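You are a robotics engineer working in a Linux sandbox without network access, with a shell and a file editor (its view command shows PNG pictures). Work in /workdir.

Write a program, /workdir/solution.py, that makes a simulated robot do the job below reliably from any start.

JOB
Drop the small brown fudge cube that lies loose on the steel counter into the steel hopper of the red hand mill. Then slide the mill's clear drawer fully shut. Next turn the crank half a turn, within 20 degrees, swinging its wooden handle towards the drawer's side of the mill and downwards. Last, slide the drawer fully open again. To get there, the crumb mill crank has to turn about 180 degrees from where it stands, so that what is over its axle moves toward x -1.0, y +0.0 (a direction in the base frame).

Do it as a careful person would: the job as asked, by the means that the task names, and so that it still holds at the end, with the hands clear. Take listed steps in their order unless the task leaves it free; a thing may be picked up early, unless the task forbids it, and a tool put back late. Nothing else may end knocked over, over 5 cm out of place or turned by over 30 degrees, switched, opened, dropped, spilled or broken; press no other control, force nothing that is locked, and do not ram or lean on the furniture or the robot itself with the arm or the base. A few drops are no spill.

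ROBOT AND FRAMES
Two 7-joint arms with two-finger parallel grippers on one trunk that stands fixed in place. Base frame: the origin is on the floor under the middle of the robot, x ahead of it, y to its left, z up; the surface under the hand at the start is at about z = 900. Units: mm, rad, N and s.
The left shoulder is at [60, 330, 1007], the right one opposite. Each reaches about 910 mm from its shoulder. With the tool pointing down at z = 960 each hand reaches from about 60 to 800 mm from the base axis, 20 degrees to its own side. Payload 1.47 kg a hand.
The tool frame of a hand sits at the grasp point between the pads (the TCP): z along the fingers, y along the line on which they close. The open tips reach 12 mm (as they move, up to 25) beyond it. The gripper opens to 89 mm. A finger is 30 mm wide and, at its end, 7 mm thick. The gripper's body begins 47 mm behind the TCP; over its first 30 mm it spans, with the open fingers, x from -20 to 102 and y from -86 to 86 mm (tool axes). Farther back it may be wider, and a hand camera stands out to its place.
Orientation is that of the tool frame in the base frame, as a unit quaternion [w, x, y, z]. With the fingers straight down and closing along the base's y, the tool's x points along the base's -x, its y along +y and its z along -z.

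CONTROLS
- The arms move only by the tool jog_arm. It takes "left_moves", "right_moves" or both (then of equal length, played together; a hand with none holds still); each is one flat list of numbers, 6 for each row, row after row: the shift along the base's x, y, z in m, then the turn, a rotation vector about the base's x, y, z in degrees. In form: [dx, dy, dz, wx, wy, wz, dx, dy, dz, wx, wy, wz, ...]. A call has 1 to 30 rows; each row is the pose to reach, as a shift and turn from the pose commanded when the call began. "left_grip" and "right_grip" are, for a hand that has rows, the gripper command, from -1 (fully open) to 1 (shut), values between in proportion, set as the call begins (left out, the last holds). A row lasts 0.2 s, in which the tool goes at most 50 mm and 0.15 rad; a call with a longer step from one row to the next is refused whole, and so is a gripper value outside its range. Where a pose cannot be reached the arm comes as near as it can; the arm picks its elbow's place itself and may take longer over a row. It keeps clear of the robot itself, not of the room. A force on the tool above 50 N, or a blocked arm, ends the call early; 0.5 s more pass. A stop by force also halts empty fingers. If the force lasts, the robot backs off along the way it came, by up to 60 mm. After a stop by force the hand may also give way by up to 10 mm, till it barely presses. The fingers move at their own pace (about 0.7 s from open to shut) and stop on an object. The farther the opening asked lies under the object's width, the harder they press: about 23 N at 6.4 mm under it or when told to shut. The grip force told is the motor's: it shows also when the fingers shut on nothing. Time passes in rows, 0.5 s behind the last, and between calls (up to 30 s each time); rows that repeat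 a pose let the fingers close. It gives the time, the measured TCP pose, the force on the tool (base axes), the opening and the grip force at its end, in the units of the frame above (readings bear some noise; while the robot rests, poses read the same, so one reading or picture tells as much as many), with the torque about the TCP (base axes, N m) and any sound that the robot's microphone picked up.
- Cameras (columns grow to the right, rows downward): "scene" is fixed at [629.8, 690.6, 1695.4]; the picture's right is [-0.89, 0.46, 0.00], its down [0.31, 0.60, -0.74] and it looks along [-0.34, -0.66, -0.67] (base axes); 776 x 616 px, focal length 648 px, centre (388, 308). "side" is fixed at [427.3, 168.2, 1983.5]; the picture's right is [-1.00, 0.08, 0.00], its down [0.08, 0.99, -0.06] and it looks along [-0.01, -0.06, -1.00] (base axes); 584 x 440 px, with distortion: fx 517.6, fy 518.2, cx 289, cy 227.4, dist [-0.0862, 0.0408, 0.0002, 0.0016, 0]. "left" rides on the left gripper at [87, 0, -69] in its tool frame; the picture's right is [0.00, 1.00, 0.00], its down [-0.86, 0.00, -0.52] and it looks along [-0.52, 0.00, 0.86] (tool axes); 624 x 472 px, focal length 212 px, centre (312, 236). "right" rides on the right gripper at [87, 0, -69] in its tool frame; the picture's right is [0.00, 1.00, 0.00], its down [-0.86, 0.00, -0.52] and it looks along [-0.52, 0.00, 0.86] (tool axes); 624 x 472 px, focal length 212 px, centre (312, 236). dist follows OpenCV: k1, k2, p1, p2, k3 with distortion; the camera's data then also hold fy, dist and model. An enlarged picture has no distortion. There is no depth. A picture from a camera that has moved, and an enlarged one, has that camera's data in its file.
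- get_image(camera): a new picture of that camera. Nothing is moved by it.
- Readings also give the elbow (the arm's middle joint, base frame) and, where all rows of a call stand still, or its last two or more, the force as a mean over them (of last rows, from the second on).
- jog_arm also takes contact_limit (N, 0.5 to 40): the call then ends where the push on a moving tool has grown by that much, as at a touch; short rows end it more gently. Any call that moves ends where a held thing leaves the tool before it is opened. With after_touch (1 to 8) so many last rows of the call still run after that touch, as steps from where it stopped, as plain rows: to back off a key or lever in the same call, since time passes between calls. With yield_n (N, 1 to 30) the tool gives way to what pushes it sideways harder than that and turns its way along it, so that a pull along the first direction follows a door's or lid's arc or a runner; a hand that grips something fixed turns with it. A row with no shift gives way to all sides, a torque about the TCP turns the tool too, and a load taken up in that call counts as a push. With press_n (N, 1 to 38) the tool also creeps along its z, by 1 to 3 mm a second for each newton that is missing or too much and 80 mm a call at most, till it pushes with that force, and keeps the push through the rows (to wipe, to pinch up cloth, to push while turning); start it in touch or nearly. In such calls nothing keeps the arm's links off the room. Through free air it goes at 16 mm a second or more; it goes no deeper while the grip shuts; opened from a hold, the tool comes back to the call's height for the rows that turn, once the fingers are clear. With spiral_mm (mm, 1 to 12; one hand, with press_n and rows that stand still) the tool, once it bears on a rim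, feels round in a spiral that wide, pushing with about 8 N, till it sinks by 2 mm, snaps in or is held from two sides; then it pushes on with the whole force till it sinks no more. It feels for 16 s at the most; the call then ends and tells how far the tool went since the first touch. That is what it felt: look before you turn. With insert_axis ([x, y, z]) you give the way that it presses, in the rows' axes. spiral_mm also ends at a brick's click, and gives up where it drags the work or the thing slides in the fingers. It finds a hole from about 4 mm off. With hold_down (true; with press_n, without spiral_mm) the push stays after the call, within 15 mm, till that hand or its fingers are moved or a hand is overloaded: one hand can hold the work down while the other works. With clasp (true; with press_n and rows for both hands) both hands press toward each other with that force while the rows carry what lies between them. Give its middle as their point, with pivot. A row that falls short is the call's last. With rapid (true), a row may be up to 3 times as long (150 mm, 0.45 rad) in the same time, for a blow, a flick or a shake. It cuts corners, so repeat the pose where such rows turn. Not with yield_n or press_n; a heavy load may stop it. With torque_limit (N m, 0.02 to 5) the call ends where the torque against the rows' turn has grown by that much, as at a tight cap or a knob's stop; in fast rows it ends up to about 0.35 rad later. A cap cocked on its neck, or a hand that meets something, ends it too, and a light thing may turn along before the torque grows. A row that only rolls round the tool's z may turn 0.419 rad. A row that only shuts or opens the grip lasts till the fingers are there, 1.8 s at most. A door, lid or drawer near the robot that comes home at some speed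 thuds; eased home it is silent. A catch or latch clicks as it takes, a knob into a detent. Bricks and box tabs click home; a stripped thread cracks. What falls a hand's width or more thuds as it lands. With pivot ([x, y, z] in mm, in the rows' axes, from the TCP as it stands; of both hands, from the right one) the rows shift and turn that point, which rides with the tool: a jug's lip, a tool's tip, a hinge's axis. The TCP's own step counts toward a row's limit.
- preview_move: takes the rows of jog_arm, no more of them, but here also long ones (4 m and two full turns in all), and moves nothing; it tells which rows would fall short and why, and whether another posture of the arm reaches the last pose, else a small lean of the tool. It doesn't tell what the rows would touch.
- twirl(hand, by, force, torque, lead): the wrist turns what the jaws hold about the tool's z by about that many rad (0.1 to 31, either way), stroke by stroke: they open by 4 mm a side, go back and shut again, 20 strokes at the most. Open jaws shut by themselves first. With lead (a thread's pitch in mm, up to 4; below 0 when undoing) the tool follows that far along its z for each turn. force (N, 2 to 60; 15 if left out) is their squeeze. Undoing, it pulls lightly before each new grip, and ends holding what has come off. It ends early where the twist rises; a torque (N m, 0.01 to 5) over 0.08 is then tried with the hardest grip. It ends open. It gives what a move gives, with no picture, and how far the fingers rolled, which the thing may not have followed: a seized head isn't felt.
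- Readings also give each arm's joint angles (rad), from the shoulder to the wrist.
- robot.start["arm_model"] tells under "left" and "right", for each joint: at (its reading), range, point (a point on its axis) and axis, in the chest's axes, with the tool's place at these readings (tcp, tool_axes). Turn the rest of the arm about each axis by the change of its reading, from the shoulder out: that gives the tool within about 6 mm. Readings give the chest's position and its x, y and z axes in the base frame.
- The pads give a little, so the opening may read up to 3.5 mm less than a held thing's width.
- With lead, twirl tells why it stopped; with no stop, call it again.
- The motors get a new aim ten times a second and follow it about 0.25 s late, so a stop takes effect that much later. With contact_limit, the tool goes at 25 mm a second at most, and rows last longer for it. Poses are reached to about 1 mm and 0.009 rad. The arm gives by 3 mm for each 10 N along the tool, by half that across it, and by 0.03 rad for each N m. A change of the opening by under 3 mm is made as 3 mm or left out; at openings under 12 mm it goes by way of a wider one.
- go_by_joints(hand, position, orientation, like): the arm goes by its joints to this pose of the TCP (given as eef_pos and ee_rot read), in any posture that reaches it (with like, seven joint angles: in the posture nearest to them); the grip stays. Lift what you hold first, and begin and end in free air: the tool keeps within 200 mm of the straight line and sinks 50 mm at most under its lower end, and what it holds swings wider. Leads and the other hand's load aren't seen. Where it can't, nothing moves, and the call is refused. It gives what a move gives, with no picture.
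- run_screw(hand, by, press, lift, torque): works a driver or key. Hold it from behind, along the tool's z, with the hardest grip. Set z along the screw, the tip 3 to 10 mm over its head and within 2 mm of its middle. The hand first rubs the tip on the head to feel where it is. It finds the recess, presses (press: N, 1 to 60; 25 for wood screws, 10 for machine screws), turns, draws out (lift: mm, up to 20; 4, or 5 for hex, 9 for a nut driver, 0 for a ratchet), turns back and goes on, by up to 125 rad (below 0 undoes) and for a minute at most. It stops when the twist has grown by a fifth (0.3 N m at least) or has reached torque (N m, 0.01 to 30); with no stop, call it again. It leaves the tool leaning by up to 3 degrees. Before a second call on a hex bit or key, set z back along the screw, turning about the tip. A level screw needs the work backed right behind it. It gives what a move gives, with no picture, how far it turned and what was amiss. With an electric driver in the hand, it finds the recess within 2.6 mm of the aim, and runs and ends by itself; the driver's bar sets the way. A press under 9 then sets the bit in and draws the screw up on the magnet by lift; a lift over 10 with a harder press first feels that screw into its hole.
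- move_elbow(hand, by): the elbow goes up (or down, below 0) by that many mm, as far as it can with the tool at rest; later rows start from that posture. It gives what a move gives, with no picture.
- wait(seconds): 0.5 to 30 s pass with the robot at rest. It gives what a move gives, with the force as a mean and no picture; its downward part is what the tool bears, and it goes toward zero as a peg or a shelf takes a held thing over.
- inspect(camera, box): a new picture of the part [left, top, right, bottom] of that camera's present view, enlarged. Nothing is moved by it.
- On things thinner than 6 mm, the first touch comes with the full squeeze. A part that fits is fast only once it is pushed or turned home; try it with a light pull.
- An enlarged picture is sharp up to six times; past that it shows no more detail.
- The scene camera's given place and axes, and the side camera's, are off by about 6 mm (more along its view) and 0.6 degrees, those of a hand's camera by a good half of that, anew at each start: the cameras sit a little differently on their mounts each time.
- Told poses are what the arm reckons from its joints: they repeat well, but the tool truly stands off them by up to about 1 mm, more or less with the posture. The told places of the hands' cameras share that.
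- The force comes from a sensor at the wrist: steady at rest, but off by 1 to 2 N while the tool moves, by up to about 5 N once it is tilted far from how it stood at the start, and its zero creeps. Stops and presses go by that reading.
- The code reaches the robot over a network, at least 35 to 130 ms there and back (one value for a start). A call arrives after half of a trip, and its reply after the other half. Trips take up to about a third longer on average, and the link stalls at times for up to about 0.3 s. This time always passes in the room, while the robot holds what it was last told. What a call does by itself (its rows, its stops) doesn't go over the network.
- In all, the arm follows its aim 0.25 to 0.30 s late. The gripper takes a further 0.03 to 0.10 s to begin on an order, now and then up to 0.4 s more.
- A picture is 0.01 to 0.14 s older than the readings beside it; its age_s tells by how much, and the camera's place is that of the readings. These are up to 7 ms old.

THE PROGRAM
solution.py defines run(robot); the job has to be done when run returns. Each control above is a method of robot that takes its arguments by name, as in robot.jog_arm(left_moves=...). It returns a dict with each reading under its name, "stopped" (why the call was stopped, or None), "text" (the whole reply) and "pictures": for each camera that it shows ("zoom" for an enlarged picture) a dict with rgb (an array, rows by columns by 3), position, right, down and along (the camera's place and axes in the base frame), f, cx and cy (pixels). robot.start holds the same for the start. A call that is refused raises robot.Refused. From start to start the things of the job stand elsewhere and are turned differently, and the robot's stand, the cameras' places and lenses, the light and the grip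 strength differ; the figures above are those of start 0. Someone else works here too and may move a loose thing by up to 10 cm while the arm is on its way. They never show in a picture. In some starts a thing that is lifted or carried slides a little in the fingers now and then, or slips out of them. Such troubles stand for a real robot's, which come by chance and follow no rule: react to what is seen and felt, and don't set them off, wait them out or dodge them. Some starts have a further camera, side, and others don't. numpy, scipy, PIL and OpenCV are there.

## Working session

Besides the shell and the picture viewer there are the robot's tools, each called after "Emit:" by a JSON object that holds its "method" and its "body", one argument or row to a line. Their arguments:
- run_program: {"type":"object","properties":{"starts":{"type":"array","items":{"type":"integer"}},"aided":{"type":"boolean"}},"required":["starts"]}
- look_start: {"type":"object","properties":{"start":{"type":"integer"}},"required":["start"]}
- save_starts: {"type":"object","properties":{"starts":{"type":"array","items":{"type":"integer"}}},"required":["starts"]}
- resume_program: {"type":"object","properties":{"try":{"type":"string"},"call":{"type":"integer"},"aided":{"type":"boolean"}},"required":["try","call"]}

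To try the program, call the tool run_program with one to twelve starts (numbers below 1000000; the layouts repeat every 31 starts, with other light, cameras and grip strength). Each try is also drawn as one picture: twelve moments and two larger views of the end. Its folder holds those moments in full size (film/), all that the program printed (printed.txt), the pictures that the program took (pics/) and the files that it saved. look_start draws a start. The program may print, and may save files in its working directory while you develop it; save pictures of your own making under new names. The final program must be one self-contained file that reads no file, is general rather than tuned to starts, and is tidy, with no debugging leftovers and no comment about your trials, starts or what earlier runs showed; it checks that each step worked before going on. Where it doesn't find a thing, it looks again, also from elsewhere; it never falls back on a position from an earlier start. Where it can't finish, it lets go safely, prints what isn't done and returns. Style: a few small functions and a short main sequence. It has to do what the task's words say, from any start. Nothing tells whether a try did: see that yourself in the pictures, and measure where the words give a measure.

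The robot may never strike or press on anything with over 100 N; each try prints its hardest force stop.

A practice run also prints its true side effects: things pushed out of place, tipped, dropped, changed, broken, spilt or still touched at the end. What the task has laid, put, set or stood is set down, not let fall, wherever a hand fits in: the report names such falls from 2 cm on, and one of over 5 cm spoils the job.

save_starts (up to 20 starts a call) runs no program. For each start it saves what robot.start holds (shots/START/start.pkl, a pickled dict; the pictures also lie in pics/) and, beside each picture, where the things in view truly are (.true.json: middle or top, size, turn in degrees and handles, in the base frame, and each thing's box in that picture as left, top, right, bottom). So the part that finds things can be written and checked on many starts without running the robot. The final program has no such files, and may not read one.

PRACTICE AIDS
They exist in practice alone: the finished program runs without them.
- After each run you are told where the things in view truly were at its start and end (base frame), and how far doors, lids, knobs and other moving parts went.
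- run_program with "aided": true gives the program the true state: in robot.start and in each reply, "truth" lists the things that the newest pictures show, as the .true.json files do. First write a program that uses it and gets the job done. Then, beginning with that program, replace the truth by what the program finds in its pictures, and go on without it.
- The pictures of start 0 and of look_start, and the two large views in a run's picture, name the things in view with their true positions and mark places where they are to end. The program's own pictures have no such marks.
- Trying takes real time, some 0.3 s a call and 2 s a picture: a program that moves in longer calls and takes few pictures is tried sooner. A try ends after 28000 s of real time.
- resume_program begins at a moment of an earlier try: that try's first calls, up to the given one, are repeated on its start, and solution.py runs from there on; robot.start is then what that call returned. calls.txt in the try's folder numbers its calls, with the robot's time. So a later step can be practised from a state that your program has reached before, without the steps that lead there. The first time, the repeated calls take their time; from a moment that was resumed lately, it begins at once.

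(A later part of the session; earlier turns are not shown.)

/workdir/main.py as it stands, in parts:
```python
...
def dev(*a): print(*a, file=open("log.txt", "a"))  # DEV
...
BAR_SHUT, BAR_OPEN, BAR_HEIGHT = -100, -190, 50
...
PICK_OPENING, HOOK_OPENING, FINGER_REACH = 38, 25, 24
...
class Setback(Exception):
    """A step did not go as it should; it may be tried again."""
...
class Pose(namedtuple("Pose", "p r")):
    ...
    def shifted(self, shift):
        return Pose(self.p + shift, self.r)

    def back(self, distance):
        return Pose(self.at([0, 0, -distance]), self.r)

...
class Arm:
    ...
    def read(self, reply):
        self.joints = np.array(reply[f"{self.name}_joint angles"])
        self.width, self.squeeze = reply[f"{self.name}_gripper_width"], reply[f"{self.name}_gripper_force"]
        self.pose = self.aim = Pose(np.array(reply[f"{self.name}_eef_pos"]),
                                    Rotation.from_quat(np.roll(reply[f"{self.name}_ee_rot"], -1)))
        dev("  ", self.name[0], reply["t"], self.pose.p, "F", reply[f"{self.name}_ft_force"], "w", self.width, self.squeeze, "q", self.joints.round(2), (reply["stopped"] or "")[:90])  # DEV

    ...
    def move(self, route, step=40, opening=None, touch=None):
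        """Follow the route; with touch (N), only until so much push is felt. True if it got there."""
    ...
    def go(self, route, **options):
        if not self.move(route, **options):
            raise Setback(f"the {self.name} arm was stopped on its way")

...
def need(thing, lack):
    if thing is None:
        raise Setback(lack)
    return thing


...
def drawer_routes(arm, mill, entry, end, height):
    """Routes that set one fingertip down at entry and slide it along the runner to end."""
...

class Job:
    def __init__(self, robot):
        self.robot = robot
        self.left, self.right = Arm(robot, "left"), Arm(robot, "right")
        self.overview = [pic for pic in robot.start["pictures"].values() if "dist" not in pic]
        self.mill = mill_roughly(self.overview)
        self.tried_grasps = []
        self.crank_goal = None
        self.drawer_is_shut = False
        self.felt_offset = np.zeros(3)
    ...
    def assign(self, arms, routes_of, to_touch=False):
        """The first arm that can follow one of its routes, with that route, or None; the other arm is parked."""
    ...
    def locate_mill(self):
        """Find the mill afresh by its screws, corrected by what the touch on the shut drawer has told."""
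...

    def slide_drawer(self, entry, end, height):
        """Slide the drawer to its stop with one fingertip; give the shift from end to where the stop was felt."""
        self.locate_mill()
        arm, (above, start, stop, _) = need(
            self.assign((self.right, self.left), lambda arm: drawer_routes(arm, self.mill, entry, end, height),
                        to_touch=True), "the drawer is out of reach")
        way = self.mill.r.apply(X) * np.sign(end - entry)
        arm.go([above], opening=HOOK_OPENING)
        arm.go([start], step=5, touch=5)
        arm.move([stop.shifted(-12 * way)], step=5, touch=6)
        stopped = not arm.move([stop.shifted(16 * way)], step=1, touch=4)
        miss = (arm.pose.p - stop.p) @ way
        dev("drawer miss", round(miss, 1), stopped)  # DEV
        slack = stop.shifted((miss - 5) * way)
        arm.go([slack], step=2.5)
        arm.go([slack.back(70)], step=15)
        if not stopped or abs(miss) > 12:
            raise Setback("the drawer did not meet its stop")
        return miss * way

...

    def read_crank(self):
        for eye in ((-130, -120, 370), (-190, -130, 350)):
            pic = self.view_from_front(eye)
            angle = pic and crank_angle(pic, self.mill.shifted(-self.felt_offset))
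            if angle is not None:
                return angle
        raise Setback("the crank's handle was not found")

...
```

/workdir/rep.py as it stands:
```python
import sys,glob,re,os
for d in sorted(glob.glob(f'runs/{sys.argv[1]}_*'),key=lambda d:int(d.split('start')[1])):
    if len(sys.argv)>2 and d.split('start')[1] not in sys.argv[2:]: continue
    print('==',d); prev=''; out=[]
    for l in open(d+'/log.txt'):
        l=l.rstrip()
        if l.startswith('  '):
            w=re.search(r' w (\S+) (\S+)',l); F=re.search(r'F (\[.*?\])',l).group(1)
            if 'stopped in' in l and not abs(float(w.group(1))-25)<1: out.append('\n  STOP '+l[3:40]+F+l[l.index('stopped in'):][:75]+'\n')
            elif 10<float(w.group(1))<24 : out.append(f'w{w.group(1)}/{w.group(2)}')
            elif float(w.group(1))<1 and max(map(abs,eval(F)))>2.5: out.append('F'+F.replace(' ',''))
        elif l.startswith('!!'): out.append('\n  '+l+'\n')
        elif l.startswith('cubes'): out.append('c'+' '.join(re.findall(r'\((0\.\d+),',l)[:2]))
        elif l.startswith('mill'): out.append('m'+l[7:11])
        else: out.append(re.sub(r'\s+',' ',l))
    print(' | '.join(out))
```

```bash
cd /workdir; python rep.py 024; tail -42 runs/024_start97/log.txt | cut -c1-260
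```

```text
== runs/024_start93
m0.34 | c0.84 0.56 | c0.74 0.67 | c0.8 0.79 | c0.93 | grasp left [362.8 360. 926.5] [-0. 0. -1.] [ 0.98 -0.17 -0. ] | c0.94 | carry [ 532.6 111.9 1110. ] [-0. 0. -1.] [ 0.91 -0.42 -0. ] | w22.3/0.1 | w21.2/3.9 | w21.2/4.5 | w21.2/3.4 | hopper 573 | m0.34 | drawer miss -1.4 True | m0.35 | crank 0.77 0 | F[-2.8,-0.3,-0.4] | crank 0.85 182 | m0.36 | drawer miss -1.3 True
== runs/024_start94
m0.37 | c0.81 0.61 | c0.74 0.62 | c0.82 0.76 | c0.92 | grasp left [388.5 197.1 928.7] [-0.17 0.03 -0.98] [ 0.97 -0.17 -0.17] | c0.83 | carry [ 575. 23. 1119.4] [ 0.22 -0.13 -0.97] [0.97 0. 0.22] | hopper 628 | m0.36 | drawer miss 1.2 True | m0.35 | crank 0.86 2 | F[-2.7,-0.4,0.7] | crank 0.85 182 | m0.34 | drawer miss 0.6 True
== runs/024_start95
m0.33 | c0.9 0.47 | c0.68 0.67 | c0.56 | c0.94 0.45 | grasp left [509.5 70.7 930.7] [-0.12 -0.13 -0.98] [ 0.74 -0.67 -0. ] | c0.91 | carry [ 481. -74.8 1109.4] [ 0.19 -0.18 -0.97] [ 0.7 -0.67 0.26] | w23.6/0.1 | w22.8/5.0 | w22.8/4.8 | w22.8/5.2 | hopper 785 | m0.32 | drawer miss -4.1 True | m0.34 | crank 0.85 -2 | F[0.1,0.1,3.3] | F[-2.8,-1.1,1.5] | crank 0.77 180 | m0.35 | drawer miss -0.1 True
== runs/024_start96
m0.34 | c0.89 0.33 | c0.77 0.56 | c0.91 0.83 | c0.93 0.35 | grasp left [376. 175.6 932.9] [ 0.04 -0.24 -0.97] [ 0.58 0.8 -0.17] | c0.91 | carry [ 531.6 74.9 1110. ] [-0. -0. -1.] [ 0.48 0.88 -0. ] | w23.8/0.1 | w22.6/5.7 | w22.6/5.7 | w22.6/5.7 | hopper 623 | m0.36 | drawer miss -0.8 True | m0.35 | crank 0.83 0 | F[1.0,-1.4,2.7] | F[-3.1,0.7,0.1] | crank 0.87 182 | m0.36 | drawer miss 0.8 True
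== runs/024_start97
m0.33 | c0.76 0.17 | c0.71 0.63 | c0.77 0.77 | c0.92 | grasp left [488.8 466. 930.7] [ 0.14 0.1 -0.98] [ 0.59 -0.81 -0. ] | c0.89 | carry [ 578.6 121.6 1119.4] [ 0.24 -0.1 -0.97] [ 0.59 -0.78 0.22] | w22.8/4.0 | w22.8/3.7 | w22.8/4.8 | hopper 545 | m0.34 | drawer miss -1.4 True | m0.34 | crank 0.84 4 | F[0.9,-0.8,3.3] | F[-3.0,0.5,1.2] | crank 0.85 184 | m0.35 | drawer miss -8.0 True
== runs/024_start98
m0.37 | c0.83 0.62 | c0.73 0.71 | c0.67 0.55 | c0.94 0.3 | grasp left [728.4 282.8 928.7] [ 0.16 -0.08 -0.98] [ 0.89 -0.43 0.17] | c0.94 0.47 | carry [ 578.7 126.7 1119.4] [ 0.24 -0.09 -0.97] [ 0.9 -0.35 0.26] | w22.9/0.0 | w21.5/4.1 | w21.5/3.5 | w21.5/3.6 | hopper 746 | m0.36 | drawer miss -3.8 True | m0.35 | crank 0.87 0 | F[1.0,0.2,2.7] | crank 0.82 180 | m0.36 | drawer miss -1.3 True
== runs/024_start99
m0.32 | c0.8 0.52 | c0.65 0.55 | c0.76 0.46 | c0.93 | grasp left [389.7 504.7 926.5] [ 0. 0. -1.] [-0.72 -0.69 -0. ] | c0.91 | carry [ 578. 119.9 1110. ] [ 0. 0. -1.] [-0.79 -0.61 -0. ] | w22.8/0.0 | w20.0/0.1 | w16.8/0.0 | w14.0/0.0 | 
  !! feed_hopper: the fingers missed the cube
 | w14.0/0.2 | w14.0/0.0 | m0.36 | w14.0/0.0 | hopper 1 | c0.86 0.51 | c0.49 0.35 | c | w14.0/0.1 | c0.9 | grasp left [394.8 439.9 926.5] [ 0. 0. -1.] [-0.85 -0.53 -0. ] | c0.91 | carry [ 577.8 120. 1110. ] [ 0. 0. -1.] [-0.79 -0.61 -0. ] | w22.8/0.1 | w21.6/3.3 | w21.6/3.3 | w21.6/3.3 | hopper 593 | m0.36 | drawer miss 2.6 True | m0.35 | crank 0.8 0 | F[-3.1,0.1,-0.2] | crank 0.83 182 | m0.35 | drawer miss 0.3 True
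== runs/024_start101
m0.33 | c0.91 0.46 | c0.76 0.67 | c0.66 0.63 | c0.91 | grasp left [439.2 278.1 926.5] [ 0. 0. -1.] [-0.94 -0.34 -0. ] | c0.88 | carry [ 576.6 118.1 1119.4] [ 0.24 -0.1 -0.97] [-0.78 -0.62 -0.13] | w22.7/0.1 | w21.1/3.5 | w21.1/3.5 | w21.1/4.0 | hopper 712 | m0.36 | drawer miss -0.2 True | m0.35 | crank 0.78 4 | F[0.4,-0.6,3.1] | crank 0.76 182 | m0.35 | drawer miss 0.5 True
== runs/024_start102
m0.34 | c0.92 0.38 | c0.66 0.65 | c0.85 0.74 | c0.94 0.49 | grasp left [411.3 171.7 930.5] [ 0.26 -0.59 -0.77] [ 0.31 -0.7 0.64] | c0.92 | carry [ 530. 64.7 1110. ] [-0. 0. -1.] [ 0.51 -0.86 -0. ] | w23.2/0.0 | w21.3/6.1 | w21.3/6.0 | w21.3/6.1 | hopper 639 | m0.36 | drawer miss 0.2 True | m0.35 | crank 0.79 2 | F[-2.9,0.0,0.5] | crank 0.77 182 | m0.35 | drawer miss 0.7 True
== runs/024_start103
m0.34 | c0.92 0.48 | c0.74 0.63 | c0.74 0.5 | c0.93 | grasp left [496.4 501. 926.5] [-0. -0. -1.] [ 0.88 0.47 -0. ] | c0.88 | carry [ 577.8 119. 1110. ] [-0. 0. -1.] [ 0.93 -0.38 -0. ] | w22.7/0.1 | w21.3/5.9 | w21.3/6.5 | w21.3/6.0 | hopper 695 | m0.36 | drawer miss 2.6 True | m0.35 | crank 0.8 -2 | crank 0.82 180 | m0.36 | drawer miss -0.2 True
== runs/024_start104
m0.36 | c0.91 0.25 | c0.68 0.66 | c0.74 0.73 | c0.94 0.42 | grasp left [694.4 187.3 926.5] [-0. 0. -1.] [ 0.47 -0.88 -0. ] | c0.94 0.26 | carry [ 525.1 21.9 1119.4] [ 0.22 -0.14 -0.97] [ 0.42 -0.88 0.22] | w22.7/0.1 | w21.6/4.2 | w21.6/3.6 | w21.6/3.6 | hopper 747 | m0.36 | drawer miss 1.9 True | m0.36 | crank 0.8 0 | F[0.8,-0.9,3.1] | crank 0.82 182 | m0.36 | drawer miss 1.1 True
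== runs/024_start105
m0.33 | c0.92 0.4 | c0.49 0.48 | c0.71 0.69 | c0.95 0.32 | grasp left [587. 166.6 928.7] [-0.14 -0.1 -0.98] [ 0.8 0.58 -0.17] | c0.82 | carry [ 579.5 20.4 1119.4] [ 0.22 -0.13 -0.97] [0.97 0. 0.22] | w22.8/0.0 | w21.7/3.2 | w21.7/3.1 | w21.7/3.8 | hopper 768 | m0.33 | drawer miss -3.2 True | m0.33 | crank 0.82 0 | F[0.8,0.7,2.7] | crank 0.87 182 | m0.36 | drawer miss 0.4 True
   l 33.4 [ 569.2  125.3 1187.8] F [-0.1, 0.1, -0.1] w 22.8 3.7 q [ 0.26  0.09  0.13  1.37 -0.02  1.42 -0.51] 
   l 36.8 [ 578.5  121.3 1119. ] F [-0.5, -0.2, 0.0] w 22.8 4.8 q [ 0.26  0.07  0.13  1.6  -0.01  1.21 -0.52] 
   l 38.3 [ 578.6  121.2 1119.1] F [-0.5, -0.4, 0.0] w 30.4 0.0 q [ 0.26  0.07  0.13  1.6  -0.01  1.21 -0.52] 
   l 39.4 [ 569.1  125.7 1186.6] F [-0.2, -0.2, -0.8] w 30.4 0.0 q [ 0.26  0.09  0.14  1.38 -0.01  1.41 -0.52] 
   l 41.2 [ 563.5  179.  1190.6] F [-0.3, 0.3, -0.6] w 30.4 0.0 q [ 0.2   0.33  0.13  0.96 -0.04  1.86 -0.94] 
hopper 545
   l 43.8 [ 301.1  329.4 1299.3] F [-0.3, 0.1, -0.2] w 30.4 0.1 q [ 0.03 -0.44 -0.01  1.44 -0.    2.15 -1.56] 
   r 46.9 [ 338.1   61.4 1139.7] F [0.7, -0.4, 0.3] w 88.9 0.0 q [-0.14 -0.47  1.03  1.89 -0.01  1.17 -0.66] 
mill [[0.34, 582.33, 119.47, 893.65, 0.13]]
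   r 48.7 [315.5 118.6 983.1] F [0.2, 0.2, 0.1] w 24.8 0.1 q [-0.39 -0.59  1.51  2.17 -0.08  0.72 -0.33] 
   r 51.3 [343.5 119.3 947.9] F [0.1, -0.1, 0.2] w 24.8 0.0 q [-0.56 -0.6   1.64  2.19 -0.07  0.6  -0.33] 
   r 55.8 [435.6 120.1 948.5] F [0.0, 0.0, 0.3] w 24.8 0.0 q [-0.96 -0.59  1.85  2.06 -0.06  0.52 -0.47] 
   r 58.9 [445.9 119.5 949. ] F [-0.9, -0.9, 2.1] w 24.8 0.7 q [-1.   -0.59  1.87  2.04 -0.05  0.51 -0.48] stopped in row 13 (right hand): the force on the tool changed by as much as was asked; the
drawer miss -1.4 True
   r 60.1 [441.  119.2 947.5] F [0.0, 0.0, 0.3] w 24.8 0.0 q [-0.98 -0.59  1.86  2.05 -0.06  0.51 -0.48] 
   r 61.8 [ 395.8  118.7 1001.7] F [0.1, -0.2, 0.1] w 24.8 0.2 q [-0.68 -0.52  1.63  2.06 -0.11  0.67 -0.44] 
   r 64.0 [ 238.5  118.3 1189.2] F [-0.2, -0.1, 0.1] w 24.8 0.1 q [-0.13 -0.59  1.2   1.71 -0.07  1.31 -0.47] 
   r 66.2 [ 300.1 -330.6 1300.1] F [0.0, -0.3, -0.1] w 24.8 0.1 q [ 0.02 -0.45 -0.01  1.44 -0.    2.15 -1.57] 
   r 69.2 [ 336.5   62.6 1140.1] F [0.0, -0.3, 0.2] w 24.8 0.1 q [-0.15 -0.47  1.04  1.88 -0.01  1.18 -0.66] 
mill [[0.34, 582.54, 119.1, 893.45, 0.11]]
   r 71.6 [ 485.9  -87.5 1210.4] F [-0.1, 0.2, 0.4] w 24.8 0.0 q [-0.17 -0.33  0.65  1.78 -0.04  1.17 -1.06] 
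crank 0.84 4
   r 73.8 [ 598.9  -77.  1176.9] F [0.0, -0.3, 0.4] w 0.0 22.4 q [-0.17  0.17  0.44  1.47  0.6   1.24 -1.5 ] 
   r 77.8 [ 610.   -25.1 1117. ] F [-0.1, 0.0, 0.7] w 0.0 22.9 q [-0.08  0.24  0.47  1.56  0.56  1.04 -1.49] 
   r 84.5 [ 511.8  -25.1 1084.2] F [0.9, -0.8, 3.3] w 0.0 22.8 q [-0.09 -0.1   0.48  2.    0.79  0.95 -1.63] 
   r 91.1 [545.3 -24.4 985.5] F [-3.0, 0.5, 1.2] w 0.0 22.9 q [-0.06  0.12  0.48  2.05  0.83  0.73 -1.79] 
   r 93.7 [552.3 -25.6 982.3] F [0.0, 0.1, 0.6] w 0.0 22.6 q [-0.06  0.14  0.48  2.03  0.82  0.72 -1.79] 
   r 95.0 [ 537.5  -95.9 1065.2] F [-0.5, 0.4, 0.1] w 0.0 22.6 q [-0.16 -0.07  0.38  2.01  0.8   1.02 -1.79] 
   r 97.8 [ 486.5  -87.4 1210.4] F [-0.2, 0.0, 0.1] w 0.0 22.9 q [-0.29 -0.36  0.73  1.78  0.01  1.16 -1.1 ] 
crank 0.85 184
   r 99.9 [ 300.3 -330.7 1299.8] F [0.0, -0.2, -0.2] w 0.0 22.8 q [ 0.02 -0.45 -0.01  1.44  0.    2.15 -1.57] 
   r 103.1 [ 335.3   62.7 1140.4] F [0.0, -0.3, 0.1] w 0.0 22.5 q [-0.13 -0.46  1.03  1.89 -0.02  1.17 -0.65] 
mill [[0.35, 582.79, 118.8, 893.17, 0.09]]
   r 104.9 [443.6 119.4 989. ] F [-0.1, 0.2, 0.5] w 24.8 0.1 q [-0.95 -0.51  1.82  1.98 -0.14  0.62 -0.47] 
   r 107.5 [472.8 119.7 954.3] F [0.0, -0.1, 0.2] w 24.8 0.1 q [-1.12 -0.58  1.95  1.97 -0.09  0.52 -0.5 ] 
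   r 111.5 [390.  118.8 954.9] F [0.3, -0.3, 0.3] w 24.8 0.1 q [-0.75 -0.55  1.74  2.12 -0.14  0.58 -0.36] 
   r 113.4 [386.4 118.7 954.4] F [0.1, -0.3, 0.1] w 24.8 0.1 q [-0.74 -0.55  1.73  2.13 -0.14  0.58 -0.35] stopped in row 6 (right hand): the force on the tool changed by as much as was asked; the 
drawer miss -8.0 True
   r 114.6 [391.5 119.4 954.5] F [-0.2, -0.1, 0.2] w 24.8 0.1 q [-0.76 -0.55  1.74  2.12 -0.14  0.58 -0.36] 
   r 116.2 [ 346.1  118.6 1008.2] F [0.6, -0.2, 0.0] w 24.8 0.1 q [-0.46 -0.51  1.51  2.1  -0.17  0.75 -0.34] 
   r 118.2 [ 193.4  118.3 1189.7] F [-0.1, -0.2, -0.1] w 24.8 0.1 q [-0.05 -0.59  1.21  1.69 -0.09  1.39 -0.39] 
   r 120.4 [ 299.8 -330.  1300.5] F [-0.2, -0.2, -0.2] w 24.8 0.1 q [ 0.01 -0.44 -0.01  1.43  0.    2.15 -1.57] 
```

```bash
cd /workdir; python - <<'E'
s=open('main.py').read()
s=s.replace('''class Job:
''','''def feel_stop(arm, expected, way):
    """Creep on until two touches in a row come at one place; give how far that is past the expected pose."""
    touches = []
    while len(touches) < 6 and not arm.move([expected.shifted(16 * way)], step=1, touch=4):
        touches.append((arm.pose.p - expected.p) @ way)
        dev("touch", round(touches[-1], 1))  # DEV
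        arm.go([expected.shifted((touches[-1] - 5) * way)], step=2.5)
        if len(touches) > 1 and abs(touches[-1] - touches[-2]) < 2.5:
            return touches[-1]
    return np.inf


class Job:
''')
a=s.index('    def slide_drawer'); b=s.index('    def read_crank')
s=s[:a]+'''    def slide_drawer(self, entry, end, height, tolerance):
        """Slide the drawer to its stop with one fingertip; give the shift from end to where that was felt."""
        self.locate_mill()
        arm, (above, start, stop, _) = need(
            self.assign((self.right, self.left), lambda arm: drawer_routes(arm, self.mill, entry, end, height),
                        to_touch=True), "the drawer is out of reach")
        way = self.mill.r.apply(X) * np.sign(end - entry)
        arm.go([above], opening=HOOK_OPENING)
        arm.go([start], step=5, touch=5)
        arm.move([stop.shifted(-12 * way)], step=5, touch=6)
        miss = feel_stop(arm, stop, way)
        dev("drawer miss", round(miss, 1))  # DEV
        arm.go([arm.aim.back(70)], step=15)
        if abs(miss) > tolerance:
            raise Setback("the drawer did not meet its stop")
        return miss * way

    def shut_drawer(self):
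        self.felt_offset += self.slide_drawer(BAR_OPEN - 24, BAR_SHUT - 10, BAR_HEIGHT - 12, tolerance=12)
        self.drawer_is_shut = True

    def open_drawer(self):
        """The finger hooks the bar from a known place, so a drawer left part way is shut again first."""
        if not self.drawer_is_shut:
            self.shut_drawer()
        self.drawer_is_shut = False
        self.slide_drawer(BAR_SHUT + 17, BAR_OPEN + 12, BAR_HEIGHT - 6, tolerance=6)

'''+s[b:]
open('main.py','w').write(s)
E
cp main.py solution.py; python -c "import main"; rm -f log.txt; grep -h "drawer miss" runs/024*/log.txt | wc -l; for d in runs/01[3479]_* runs/02[34]*; do grep "drawer miss" $d/log.txt | sed -n 2p | awk '{print $3}'; done | sort -n | tr '\n' ' '
```

```text
24
-8.0 -1.5 -1.3 -1.3 -0.7 -0.7 -0.6 -0.6 -0.4 -0.4 -0.2 -0.2 -0.2 -0.1 -0.1 -0.1 -0.0 -0.0 0.0 0.0 0.1 0.1 0.2 0.3 0.4 0.4 0.5 0.5 0.6 0.6 0.7 0.7 0.8 0.8 0.8 0.8 0.8 0.9 1.1 1.1 1.1 1.3 1.7 1.7 2.0 3.4 
```

Emit:
{"method": "run_program", "body": {
  "starts": [97,106,107,108,109,110,111,112,113,131,162,124]
}}

```text
start 97: the program ran to its end; ended at 133 s after 59 calls; force stops 0; side effects: none; picture: runs/025_start97/film.png
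truly, at the start (base frame, mm): fudge piece middle [492.0, 460.0, 908.0], turned 126.0 degrees; crumb mill drawer middle [476.0, 120.0, 939.0], slid to 90.0 (shut 0.0, open 90.0); crumb mill crank middle [580.0, 106.0, 1036.0], turned to 0.0 degrees (shut 0.0, open 360.0)
truly, at the end (base frame, mm): fudge piece middle [597.0, 129.0, 1073.0], turned -134.0 degrees; crumb mill hopper top [580.0, 120.0, 1065.0], turned -90.0 degrees; crumb mill drawer middle [476.0, 120.0, 939.0], slid to 90.0 (shut 0.0, open 90.0); crumb mill crank middle [581.0, 106.0, 1024.0], turned to 186.4 degrees (shut 0.0, open 360.0); juice beaker middle [478.0, -250.0, 937.0], turned 180.0 degrees; citrus press lever middle [715.0, -440.0, 1280.0], turned to 80.0 degrees (shut 80.0, open 0.0); induction plate heat dial middle [539.0, 440.0, 937.0], turned to 210.0 degrees (shut 210.0, open 0.0)
truly, parts that move: crumb mill drawer slides from 0 (shut) to 90 (open) mm: 90 at the start, -0 to 90 on the way, 90 at the end; crumb mill crank turns from 0 (shut) to 360 (open) degrees: 0 at the start, 0 to 186.4 on the way, 186.4 at the end; induction plate heat dial turns from 210 (shut) to 0 (open) degrees: 210 at the start, 210 to 210 on the way, 210 at the end; citrus press lever turns from 80 (shut) to 0 (open) degrees: 80 at the start, 80 to 80 on the way, 80 at the end; whisk drawer slides from 0 (shut) to 595 (open) mm: 0 at the start, 0 to 0 on the way, 0 at the end
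Done.

start 106: the program ran to its end; ended at 134 s after 59 calls; force stops 0; side effects: none; picture: runs/025_start106/film.png
truly, at the start (base frame, mm): fudge piece middle [351.0, 164.0, 908.0], turned -172.0 degrees; crumb mill hopper top [530.0, 70.0, 1065.0], turned -90.0 degrees; crumb mill drawer middle [426.0, 70.0, 939.0], slid to 90.0 (shut 0.0, open 90.0); crumb mill crank middle [530.0, 56.0, 1036.0], turned to 0.0 degrees (shut 0.0, open 360.0); crumb mill middle [530.0, 70.0, 1017.0], turned -90.0 degrees
truly, at the end (base frame, mm): fudge piece middle [507.0, 93.0, 1069.0], turned -90.0 degrees; crumb mill hopper top [530.0, 70.0, 1065.0], turned -90.0 degrees; crumb mill drawer middle [427.0, 70.0, 939.0], slid to 89.6 (shut 0.0, open 90.0); crumb mill crank middle [530.0, 56.0, 1024.0], turned to 179.4 degrees (shut 0.0, open 360.0); juice beaker middle [428.0, -300.0, 937.0], turned 180.0 degrees; citrus press lever middle [665.0, -490.0, 1280.0], turned to 80.0 degrees (shut 80.0, open 0.0); induction plate heat dial middle [489.0, 390.0, 937.0], turned to 210.0 degrees (shut 210.0, open 0.0)
truly, parts that move: crumb mill drawer slides from 0 (shut) to 90 (open) mm: 90 at the start, -0 to 90 on the way, 89.6 at the end; crumb mill crank turns from 0 (shut) to 360 (open) degrees: 0 at the start, 0 to 179.4 on the way, 179.4 at the end; induction plate heat dial turns from 210 (shut) to 0 (open) degrees: 210 at the start, 210 to 210 on the way, 210 at the end; citrus press lever turns from 80 (shut) to 0 (open) degrees: 80 at the start, 80 to 80 on the way, 80 at the end; sugar cupboard door turns from 0 (shut) to 110 (open) degrees: 0 at the start, 0 to 0 on the way, 0 at the end; whisk drawer slides from 0 (shut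) to 595 (open) mm: 0 at the start, 0 to 0 on the way, 0 at the end
Done.

start 107: the program ran to its end; ended at 127 s after 59 calls; force stops 0; side effects: none; picture: runs/025_start107/film.png
truly, at the start (base frame, mm): fudge piece middle [503.0, 228.0, 908.0], turned -107.0 degrees; crumb mill hopper top [530.0, 20.0, 1065.0], turned -90.0 degrees; crumb mill drawer middle [426.0, 20.0, 939.0], slid to 90.0 (shut 0.0, open 90.0); crumb mill crank middle [530.0, 6.0, 1036.0], turned to 0.0 degrees (shut 0.0, open 360.0); crumb mill middle [530.0, 20.0, 1017.0], turned -90.0 degrees
truly, at the end (base frame, mm): fudge piece middle [554.0, 7.0, 1071.0], turned -1.0 degrees; crumb mill hopper top [530.0, 20.0, 1065.0], turned -90.0 degrees; crumb mill drawer middle [426.0, 20.0, 939.0], slid to 89.9 (shut 0.0, open 90.0); crumb mill crank middle [530.0, 6.0, 1024.0], turned to 182.2 degrees (shut 0.0, open 360.0); juice beaker middle [428.0, -350.0, 937.0], turned 180.0 degrees; induction plate heat dial middle [489.0, 340.0, 937.0], turned to 210.0 degrees (shut 210.0, open 0.0); citrus press lever middle [665.0, -540.0, 1280.0], turned to 80.0 degrees (shut 80.0, open 0.0)
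truly, parts that move: crumb mill drawer slides from 0 (shut) to 90 (open) mm: 90 at the start, -0 to 90 on the way, 89.9 at the end; crumb mill crank turns from 0 (shut) to 360 (open) degrees: 0 at the start, 0 to 182.2 on the way, 182.2 at the end; induction plate heat dial turns from 210 (shut) to 0 (open) degrees: 210 at the start, 210 to 210 on the way, 210 at the end; citrus press lever turns from 80 (shut) to 0 (open) degrees: 80 at the start, 80 to 80 on the way, 80 at the end; whisk drawer slides from 0 (shut) to 595 (open) mm: 0 at the start, 0 to 0 on the way, 0 at the end
Done.

start 108: the program ran to its end; ended at 129 s after 59 calls; force stops 0; side effects: none; picture: runs/025_start108/film.png
truly, at the start (base frame, mm): fudge piece middle [459.0, 238.0, 908.0], turned 80.0 degrees; crumb mill hopper top [580.0, 120.0, 1065.0], turned -90.0 degrees; crumb mill drawer middle [476.0, 120.0, 939.0], slid to 90.0 (shut 0.0, open 90.0); crumb mill crank middle [580.0, 106.0, 1036.0], turned to 0.0 degrees (shut 0.0, open 360.0)
truly, at the end (base frame, mm): fudge piece middle [603.0, 124.0, 1069.0], turned 90.0 degrees; crumb mill hopper top [580.0, 120.0, 1065.0], turned -90.0 degrees; crumb mill drawer middle [476.0, 120.0, 939.0], slid to 90.0 (shut 0.0, open 90.0); crumb mill crank middle [580.0, 106.0, 1024.0], turned to 179.7 degrees (shut 0.0, open 360.0); juice beaker middle [478.0, -250.0, 937.0], turned 180.0 degrees; citrus press lever middle [715.0, -440.0, 1280.0], turned to 80.0 degrees (shut 80.0, open 0.0); induction plate heat dial middle [539.0, 440.0, 937.0], turned to 210.0 degrees (shut 210.0, open 0.0)
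truly, parts that move: crumb mill drawer slides from 0 (shut) to 90 (open) mm: 90 at the start, -0 to 90 on the way, 90 at the end; crumb mill crank turns from 0 (shut) to 360 (open) degrees: 0 at the start, 0 to 179.7 on the way, 179.7 at the end; induction plate heat dial turns from 210 (shut) to 0 (open) degrees: 210 at the start, 210 to 210 on the way, 210 at the end; citrus press lever turns from 80 (shut) to 0 (open) degrees: 80 at the start, 80 to 80 on the way, 80 at the end; sugar cupboard door turns from 0 (shut) to 110 (open) degrees: 0 at the start, 0 to 0 on the way, 0 at the end; whisk drawer slides from 0 (shut) to 595 (open) mm: 0 at the start, 0 to 0 on the way, 0 at the end
Done.

start 109: the program ran to its end; ended at 126 s after 59 calls; force stops 0; side effects: none; picture: runs/025_start109/film.png
truly, at the start (base frame, mm): fudge piece middle [619.0, 243.0, 908.0], turned -142.0 degrees; crumb mill hopper top [580.0, 20.0, 1065.0], turned -90.0 degrees; crumb mill drawer middle [476.0, 20.0, 939.0], slid to 90.0 (shut 0.0, open 90.0); crumb mill crank middle [580.0, 6.0, 1036.0], turned to 0.0 degrees (shut 0.0, open 360.0); crumb mill middle [580.0, 20.0, 1017.0], turned -90.0 degrees
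truly, at the end (base frame, mm): fudge piece middle [566.0, 8.0, 1070.0], turned 180.0 degrees; crumb mill hopper top [580.0, 20.0, 1065.0], turned -90.0 degrees; crumb mill drawer middle [476.0, 20.0, 939.0], slid to 90.0 (shut 0.0, open 90.0); crumb mill crank middle [580.0, 6.0, 1024.0], turned to 181.2 degrees (shut 0.0, open 360.0); juice beaker middle [478.0, -350.0, 937.0], turned 180.0 degrees; induction plate heat dial middle [539.0, 340.0, 937.0], turned to 210.0 degrees (shut 210.0, open 0.0)
truly, parts that move: crumb mill drawer slides from 0 (shut) to 90 (open) mm: 90 at the start, -0 to 90 on the way, 90 at the end; crumb mill crank turns from 0 (shut) to 360 (open) degrees: 0 at the start, 0 to 181.2 on the way, 181.2 at the end; induction plate heat dial turns from 210 (shut) to 0 (open) degrees: 210 at the start, 210 to 210 on the way, 210 at the end; citrus press lever turns from 80 (shut) to 0 (open) degrees: 80 at the start, 80 to 80 on the way, 80 at the end; whisk drawer slides from 0 (shut) to 595 (open) mm: 0 at the start, 0 to 0 on the way, 0 at the end
Done.

start 110: the program ran to its end; ended at 129 s after 59 calls; force stops 0; side effects: none; picture: runs/025_start110/film.png
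truly, at the start (base frame, mm): fudge piece middle [628.0, 218.0, 908.0], turned -138.0 degrees; crumb mill hopper top [530.0, 70.0, 1065.0], turned -90.0 degrees; crumb mill drawer middle [426.0, 70.0, 939.0], slid to 90.0 (shut 0.0, open 90.0); crumb mill crank middle [530.0, 57.0, 1036.0], turned to 0.0 degrees (shut 0.0, open 360.0); crumb mill middle [530.0, 70.0, 1017.0], turned -90.0 degrees
truly, at the end (base frame, mm): fudge piece middle [516.0, 65.0, 1070.0], turned 180.0 degrees; crumb mill hopper top [530.0, 70.0, 1065.0], turned -90.0 degrees; crumb mill drawer middle [426.0, 70.0, 939.0], slid to 90.0 (shut 0.0, open 90.0); crumb mill crank middle [530.0, 57.0, 1024.0], turned to 181.5 degrees (shut 0.0, open 360.0); juice beaker middle [428.0, -300.0, 937.0], turned -180.0 degrees; citrus press lever middle [665.0, -490.0, 1280.0], turned to 80.0 degrees (shut 80.0, open 0.0); induction plate heat dial middle [489.0, 390.0, 937.0], turned to 210.0 degrees (shut 210.0, open 0.0)
truly, parts that move: crumb mill drawer slides from 0 (shut) to 90 (open) mm: 90 at the start, -0 to 90 on the way, 90 at the end; crumb mill crank turns from 0 (shut) to 360 (open) degrees: 0 at the start, 0 to 181.5 on the way, 181.5 at the end; induction plate heat dial turns from 210 (shut) to 0 (open) degrees: 210 at the start, 210 to 210 on the way, 210 at the end; citrus press lever turns from 80 (shut) to 0 (open) degrees: 80 at the start, 80 to 80 on the way, 80 at the end; whisk drawer slides from 0 (shut) to 595 (open) mm: 0 at the start, 0 to 0 on the way, 0 at the end
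Done.

start 111: the program ran to its end; ended at 129 s after 59 calls; force stops 0; side effects: none; picture: runs/025_start111/film.png
truly, at the start (base frame, mm): fudge piece middle [539.0, 178.0, 908.0], turned -16.0 degrees; crumb mill hopper top [530.0, 20.0, 1065.0], turned -90.0 degrees; crumb mill drawer middle [426.0, 20.0, 939.0], slid to 90.0 (shut 0.0, open 90.0); crumb mill crank middle [530.0, 6.0, 1036.0], turned to 0.0 degrees (shut 0.0, open 360.0); crumb mill middle [530.0, 20.0, 1017.0], turned -90.0 degrees
truly, at the end (base frame, mm): fudge piece middle [545.0, -9.0, 1072.0], turned 0.0 degrees; crumb mill hopper top [530.0, 20.0, 1065.0], turned -90.0 degrees; crumb mill drawer middle [426.0, 20.0, 939.0], slid to 90.0 (shut 0.0, open 90.0); crumb mill crank middle [530.0, 6.0, 1024.0], turned to 179.7 degrees (shut 0.0, open 360.0); juice beaker middle [428.0, -350.0, 937.0], turned 180.0 degrees; induction plate heat dial middle [489.0, 340.0, 937.0], turned to 210.0 degrees (shut 210.0, open 0.0); citrus press lever middle [665.0, -540.0, 1280.0], turned to 80.0 degrees (shut 80.0, open 0.0)
truly, parts that move: crumb mill drawer slides from 0 (shut) to 90 (open) mm: 90 at the start, -0 to 90 on the way, 90 at the end; crumb mill crank turns from 0 (shut) to 360 (open) degrees: 0 at the start, 0 to 179.7 on the way, 179.7 at the end; induction plate heat dial turns from 210 (shut) to 0 (open) degrees: 210 at the start, 210 to 210 on the way, 210 at the end; citrus press lever turns from 80 (shut) to 0 (open) degrees: 80 at the start, 80 to 80 on the way, 80 at the end; whisk drawer slides from 0 (shut) to 595 (open) mm: 0 at the start, 0 to 0 on the way, 0 at the end
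Done.

start 112: the program ran to its end; ended at 128 s after 59 calls; force stops 0; side effects: none; picture: runs/025_start112/film.png
truly, at the start (base frame, mm): fudge piece middle [483.0, 152.0, 908.0], turned -60.0 degrees; crumb mill hopper top [580.0, 20.0, 1065.0], turned -90.0 degrees; crumb mill drawer middle [476.0, 20.0, 939.0], slid to 90.0 (shut 0.0, open 90.0); crumb mill crank middle [580.0, 6.0, 1036.0], turned to 0.0 degrees (shut 0.0, open 360.0)
truly, at the end (base frame, mm): fudge piece middle [561.0, 44.0, 1071.0], turned 180.0 degrees; crumb mill hopper top [580.0, 20.0, 1065.0], turned -90.0 degrees; crumb mill drawer middle [476.0, 20.0, 939.0], slid to 90.0 (shut 0.0, open 90.0); crumb mill crank middle [581.0, 6.0, 1024.0], turned to 184.8 degrees (shut 0.0, open 360.0); juice beaker middle [478.0, -350.0, 937.0], turned 180.0 degrees; induction plate heat dial middle [539.0, 340.0, 937.0], turned to 210.0 degrees (shut 210.0, open 0.0)
truly, parts that move: crumb mill drawer slides from 0 (shut) to 90 (open) mm: 90 at the start, -0 to 90 on the way, 90 at the end; crumb mill crank turns from 0 (shut) to 360 (open) degrees: 0 at the start, 0 to 184.8 on the way, 184.8 at the end; induction plate heat dial turns from 210 (shut) to 0 (open) degrees: 210 at the start, 210 to 210 on the way, 210 at the end; sugar cupboard door turns from 0 (shut) to 110 (open) degrees: 0 at the start, 0 to 0 on the way, 0 at the end; citrus press lever turns from 80 (shut) to 0 (open) degrees: 80 at the start, 80 to 80 on the way, 80 at the end; whisk drawer slides from 0 (shut) to 595 (open) mm: 0 at the start, 0 to 0 on the way, 0 at the end
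Done.

start 113: the program ran to its end; ended at 133 s after 59 calls; force stops 0; side effects: none; picture: runs/025_start113/film.png
truly, at the start (base frame, mm): fudge piece middle [465.0, 174.0, 908.0], turned -134.0 degrees; crumb mill hopper top [580.0, 70.0, 1065.0], turned -90.0 degrees; crumb mill drawer middle [476.0, 70.0, 939.0], slid to 90.0 (shut 0.0, open 90.0); crumb mill crank middle [580.0, 56.0, 1036.0], turned to 0.0 degrees (shut 0.0, open 360.0)
truly, at the end (base frame, mm): fudge piece middle [605.0, 52.0, 1071.0], turned -93.0 degrees; crumb mill hopper top [580.0, 70.0, 1065.0], turned -90.0 degrees; crumb mill drawer middle [476.0, 70.0, 939.0], slid to 90.0 (shut 0.0, open 90.0); crumb mill crank middle [581.0, 56.0, 1024.0], turned to 186.2 degrees (shut 0.0, open 360.0); juice beaker middle [478.0, -300.0, 937.0], turned 180.0 degrees; induction plate heat dial middle [539.0, 390.0, 937.0], turned to 210.0 degrees (shut 210.0, open 0.0); citrus press lever middle [715.0, -490.0, 1280.0], turned to 80.0 degrees (shut 80.0, open 0.0)
truly, parts that move: crumb mill drawer slides from 0 (shut) to 90 (open) mm: 90 at the start, -0 to 90 on the way, 90 at the end; crumb mill crank turns from 0 (shut) to 360 (open) degrees: 0 at the start, 0 to 186.2 on the way, 186.2 at the end; induction plate heat dial turns from 210 (shut) to 0 (open) degrees: 210 at the start, 210 to 210 on the way, 210 at the end; citrus press lever turns from 80 (shut) to 0 (open) degrees: 80 at the start, 80 to 80 on the way, 80 at the end; sugar cupboard door turns from 0 (shut) to 110 (open) degrees: 0 at the start, 0 to 0 on the way, 0 at the end; whisk drawer slides from 0 (shut) to 595 (open) mm: 0 at the start, 0 to 0 on the way, 0 at the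 end
Done.

start 131: the program ran to its end; ended at 161 s after 78 calls; force stops 0; side effects: none; picture: runs/025_start131/film.png
truly, at the start (base frame, mm): fudge piece middle [735.0, -100.0, 908.0], turned 87.0 degrees; crumb mill hopper top [730.0, -230.0, 1065.0], turned -90.0 degrees; crumb mill drawer middle [626.0, -230.0, 939.0], slid to 90.0 (shut 0.0, open 90.0); crumb mill crank middle [730.0, -244.0, 1036.0], turned to 0.0 degrees (shut 0.0, open 360.0)
truly, at the end (base frame, mm): fudge piece middle [711.0, -230.0, 1071.0], turned 180.0 degrees; crumb mill hopper top [730.0, -230.0, 1065.0], turned -90.0 degrees; crumb mill drawer middle [626.0, -230.0, 939.0], slid to 90.0 (shut 0.0, open 90.0); crumb mill crank middle [730.0, -244.0, 1024.0], turned to 185.7 degrees (shut 0.0, open 360.0)
truly, parts that move: crumb mill drawer slides from 0 (shut) to 90 (open) mm: 90 at the start, -0 to 90 on the way, 90 at the end; crumb mill crank turns from 0 (shut) to 360 (open) degrees: 0 at the start, 0 to 185.7 on the way, 185.7 at the end; induction plate heat dial turns from 210 (shut) to 0 (open) degrees: 210 at the start, 210 to 210 on the way, 210 at the end; whisk drawer slides from 0 (shut) to 595 (open) mm: 0 at the start, 0 to 0 on the way, 0 at the end
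feed_hopper: the right arm was stopped on its way
Done.

start 162: the program ran to its end; ended at 127 s after 57 calls; force stops 0; side effects: none; picture: runs/025_start162/film.png
truly, at the start (base frame, mm): fudge piece middle [735.0, -100.0, 908.0], turned 87.0 degrees; crumb mill hopper top [730.0, -230.0, 1065.0], turned -90.0 degrees; crumb mill drawer middle [626.0, -230.0, 939.0], slid to 90.0 (shut 0.0, open 90.0); crumb mill crank middle [730.0, -244.0, 1036.0], turned to 0.0 degrees (shut 0.0, open 360.0)
truly, at the end (base frame, mm): fudge piece middle [705.0, -241.0, 1071.0], turned 90.0 degrees; crumb mill hopper top [730.0, -230.0, 1065.0], turned -90.0 degrees; crumb mill drawer middle [626.0, -230.0, 939.0], slid to 89.9 (shut 0.0, open 90.0); crumb mill crank middle [730.0, -244.0, 1024.0], turned to 183.3 degrees (shut 0.0, open 360.0)
truly, parts that move: crumb mill drawer slides from 0 (shut) to 90 (open) mm: 90 at the start, -0 to 90 on the way, 89.9 at the end; crumb mill crank turns from 0 (shut) to 360 (open) degrees: 0 at the start, 0 to 183.3 on the way, 183.3 at the end; induction plate heat dial turns from 210 (shut) to 0 (open) degrees: 210 at the start, 210 to 210 on the way, 210 at the end; citrus press lever turns from 80 (shut) to 0 (open) degrees: 80 at the start, 80 to 80 on the way, 80 at the end; whisk drawer slides from 0 (shut) to 595 (open) mm: 0 at the start, 0 to 0 on the way, 0 at the end
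Done.

start 124: the program ran to its end; ended at 134 s after 59 calls; force stops 0; side effects: none; picture: runs/025_start124/film.png
truly, at the start (base frame, mm): fudge piece middle [360.0, 363.0, 908.0], turned 171.0 degrees; crumb mill hopper top [530.0, 120.0, 1065.0], turned -90.0 degrees; crumb mill drawer middle [426.0, 120.0, 939.0], slid to 90.0 (shut 0.0, open 90.0); crumb mill crank middle [530.0, 107.0, 1036.0], turned to 0.0 degrees (shut 0.0, open 360.0); juice beaker middle [428.0, -250.0, 937.0], turned -180.0 degrees; citrus press lever middle [665.0, -440.0, 1280.0], turned to 80.0 degrees (shut 80.0, open 0.0); citrus press middle [590.0, -440.0, 1007.0], turned -90.0 degrees
truly, at the end (base frame, mm): fudge piece middle [516.0, 122.0, 1070.0], turned 180.0 degrees; crumb mill hopper top [530.0, 120.0, 1065.0], turned -90.0 degrees; crumb mill drawer middle [426.0, 120.0, 939.0], slid to 90.0 (shut 0.0, open 90.0); crumb mill crank middle [530.0, 107.0, 1024.0], turned to 176.8 degrees (shut 0.0, open 360.0); citrus press lever middle [665.0, -440.0, 1280.0], turned to 80.0 degrees (shut 80.0, open 0.0); juice beaker middle [428.0, -250.0, 937.0], turned -180.0 degrees; induction plate heat dial middle [489.0, 440.0, 937.0], turned to 210.0 degrees (shut 210.0, open 0.0); crumb mill middle [530.0, 120.0, 1017.0], turned -90.0 degrees
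truly, parts that move: crumb mill drawer slides from 0 (shut) to 90 (open) mm: 90 at the start, -0 to 90 on the way, 90 at the end; crumb mill crank turns from 0 (shut) to 360 (open) degrees: 0 at the start, 0 to 176.8 on the way, 176.8 at the end; citrus press lever turns from 80 (shut) to 0 (open) degrees: 80 at the start, 80 to 80 on the way, 80 at the end; induction plate heat dial turns from 210 (shut) to 0 (open) degrees: 210 at the start, 210 to 210 on the way, 210 at the end; sugar cupboard door turns from 0 (shut) to 110 (open) degrees: 0 at the start, 0 to 0 on the way, 0 at the end; whisk drawer slides from 0 (shut) to 595 (open) mm: 0 at the start, 0 to 0 on the way, 0 at the end
Done.
```

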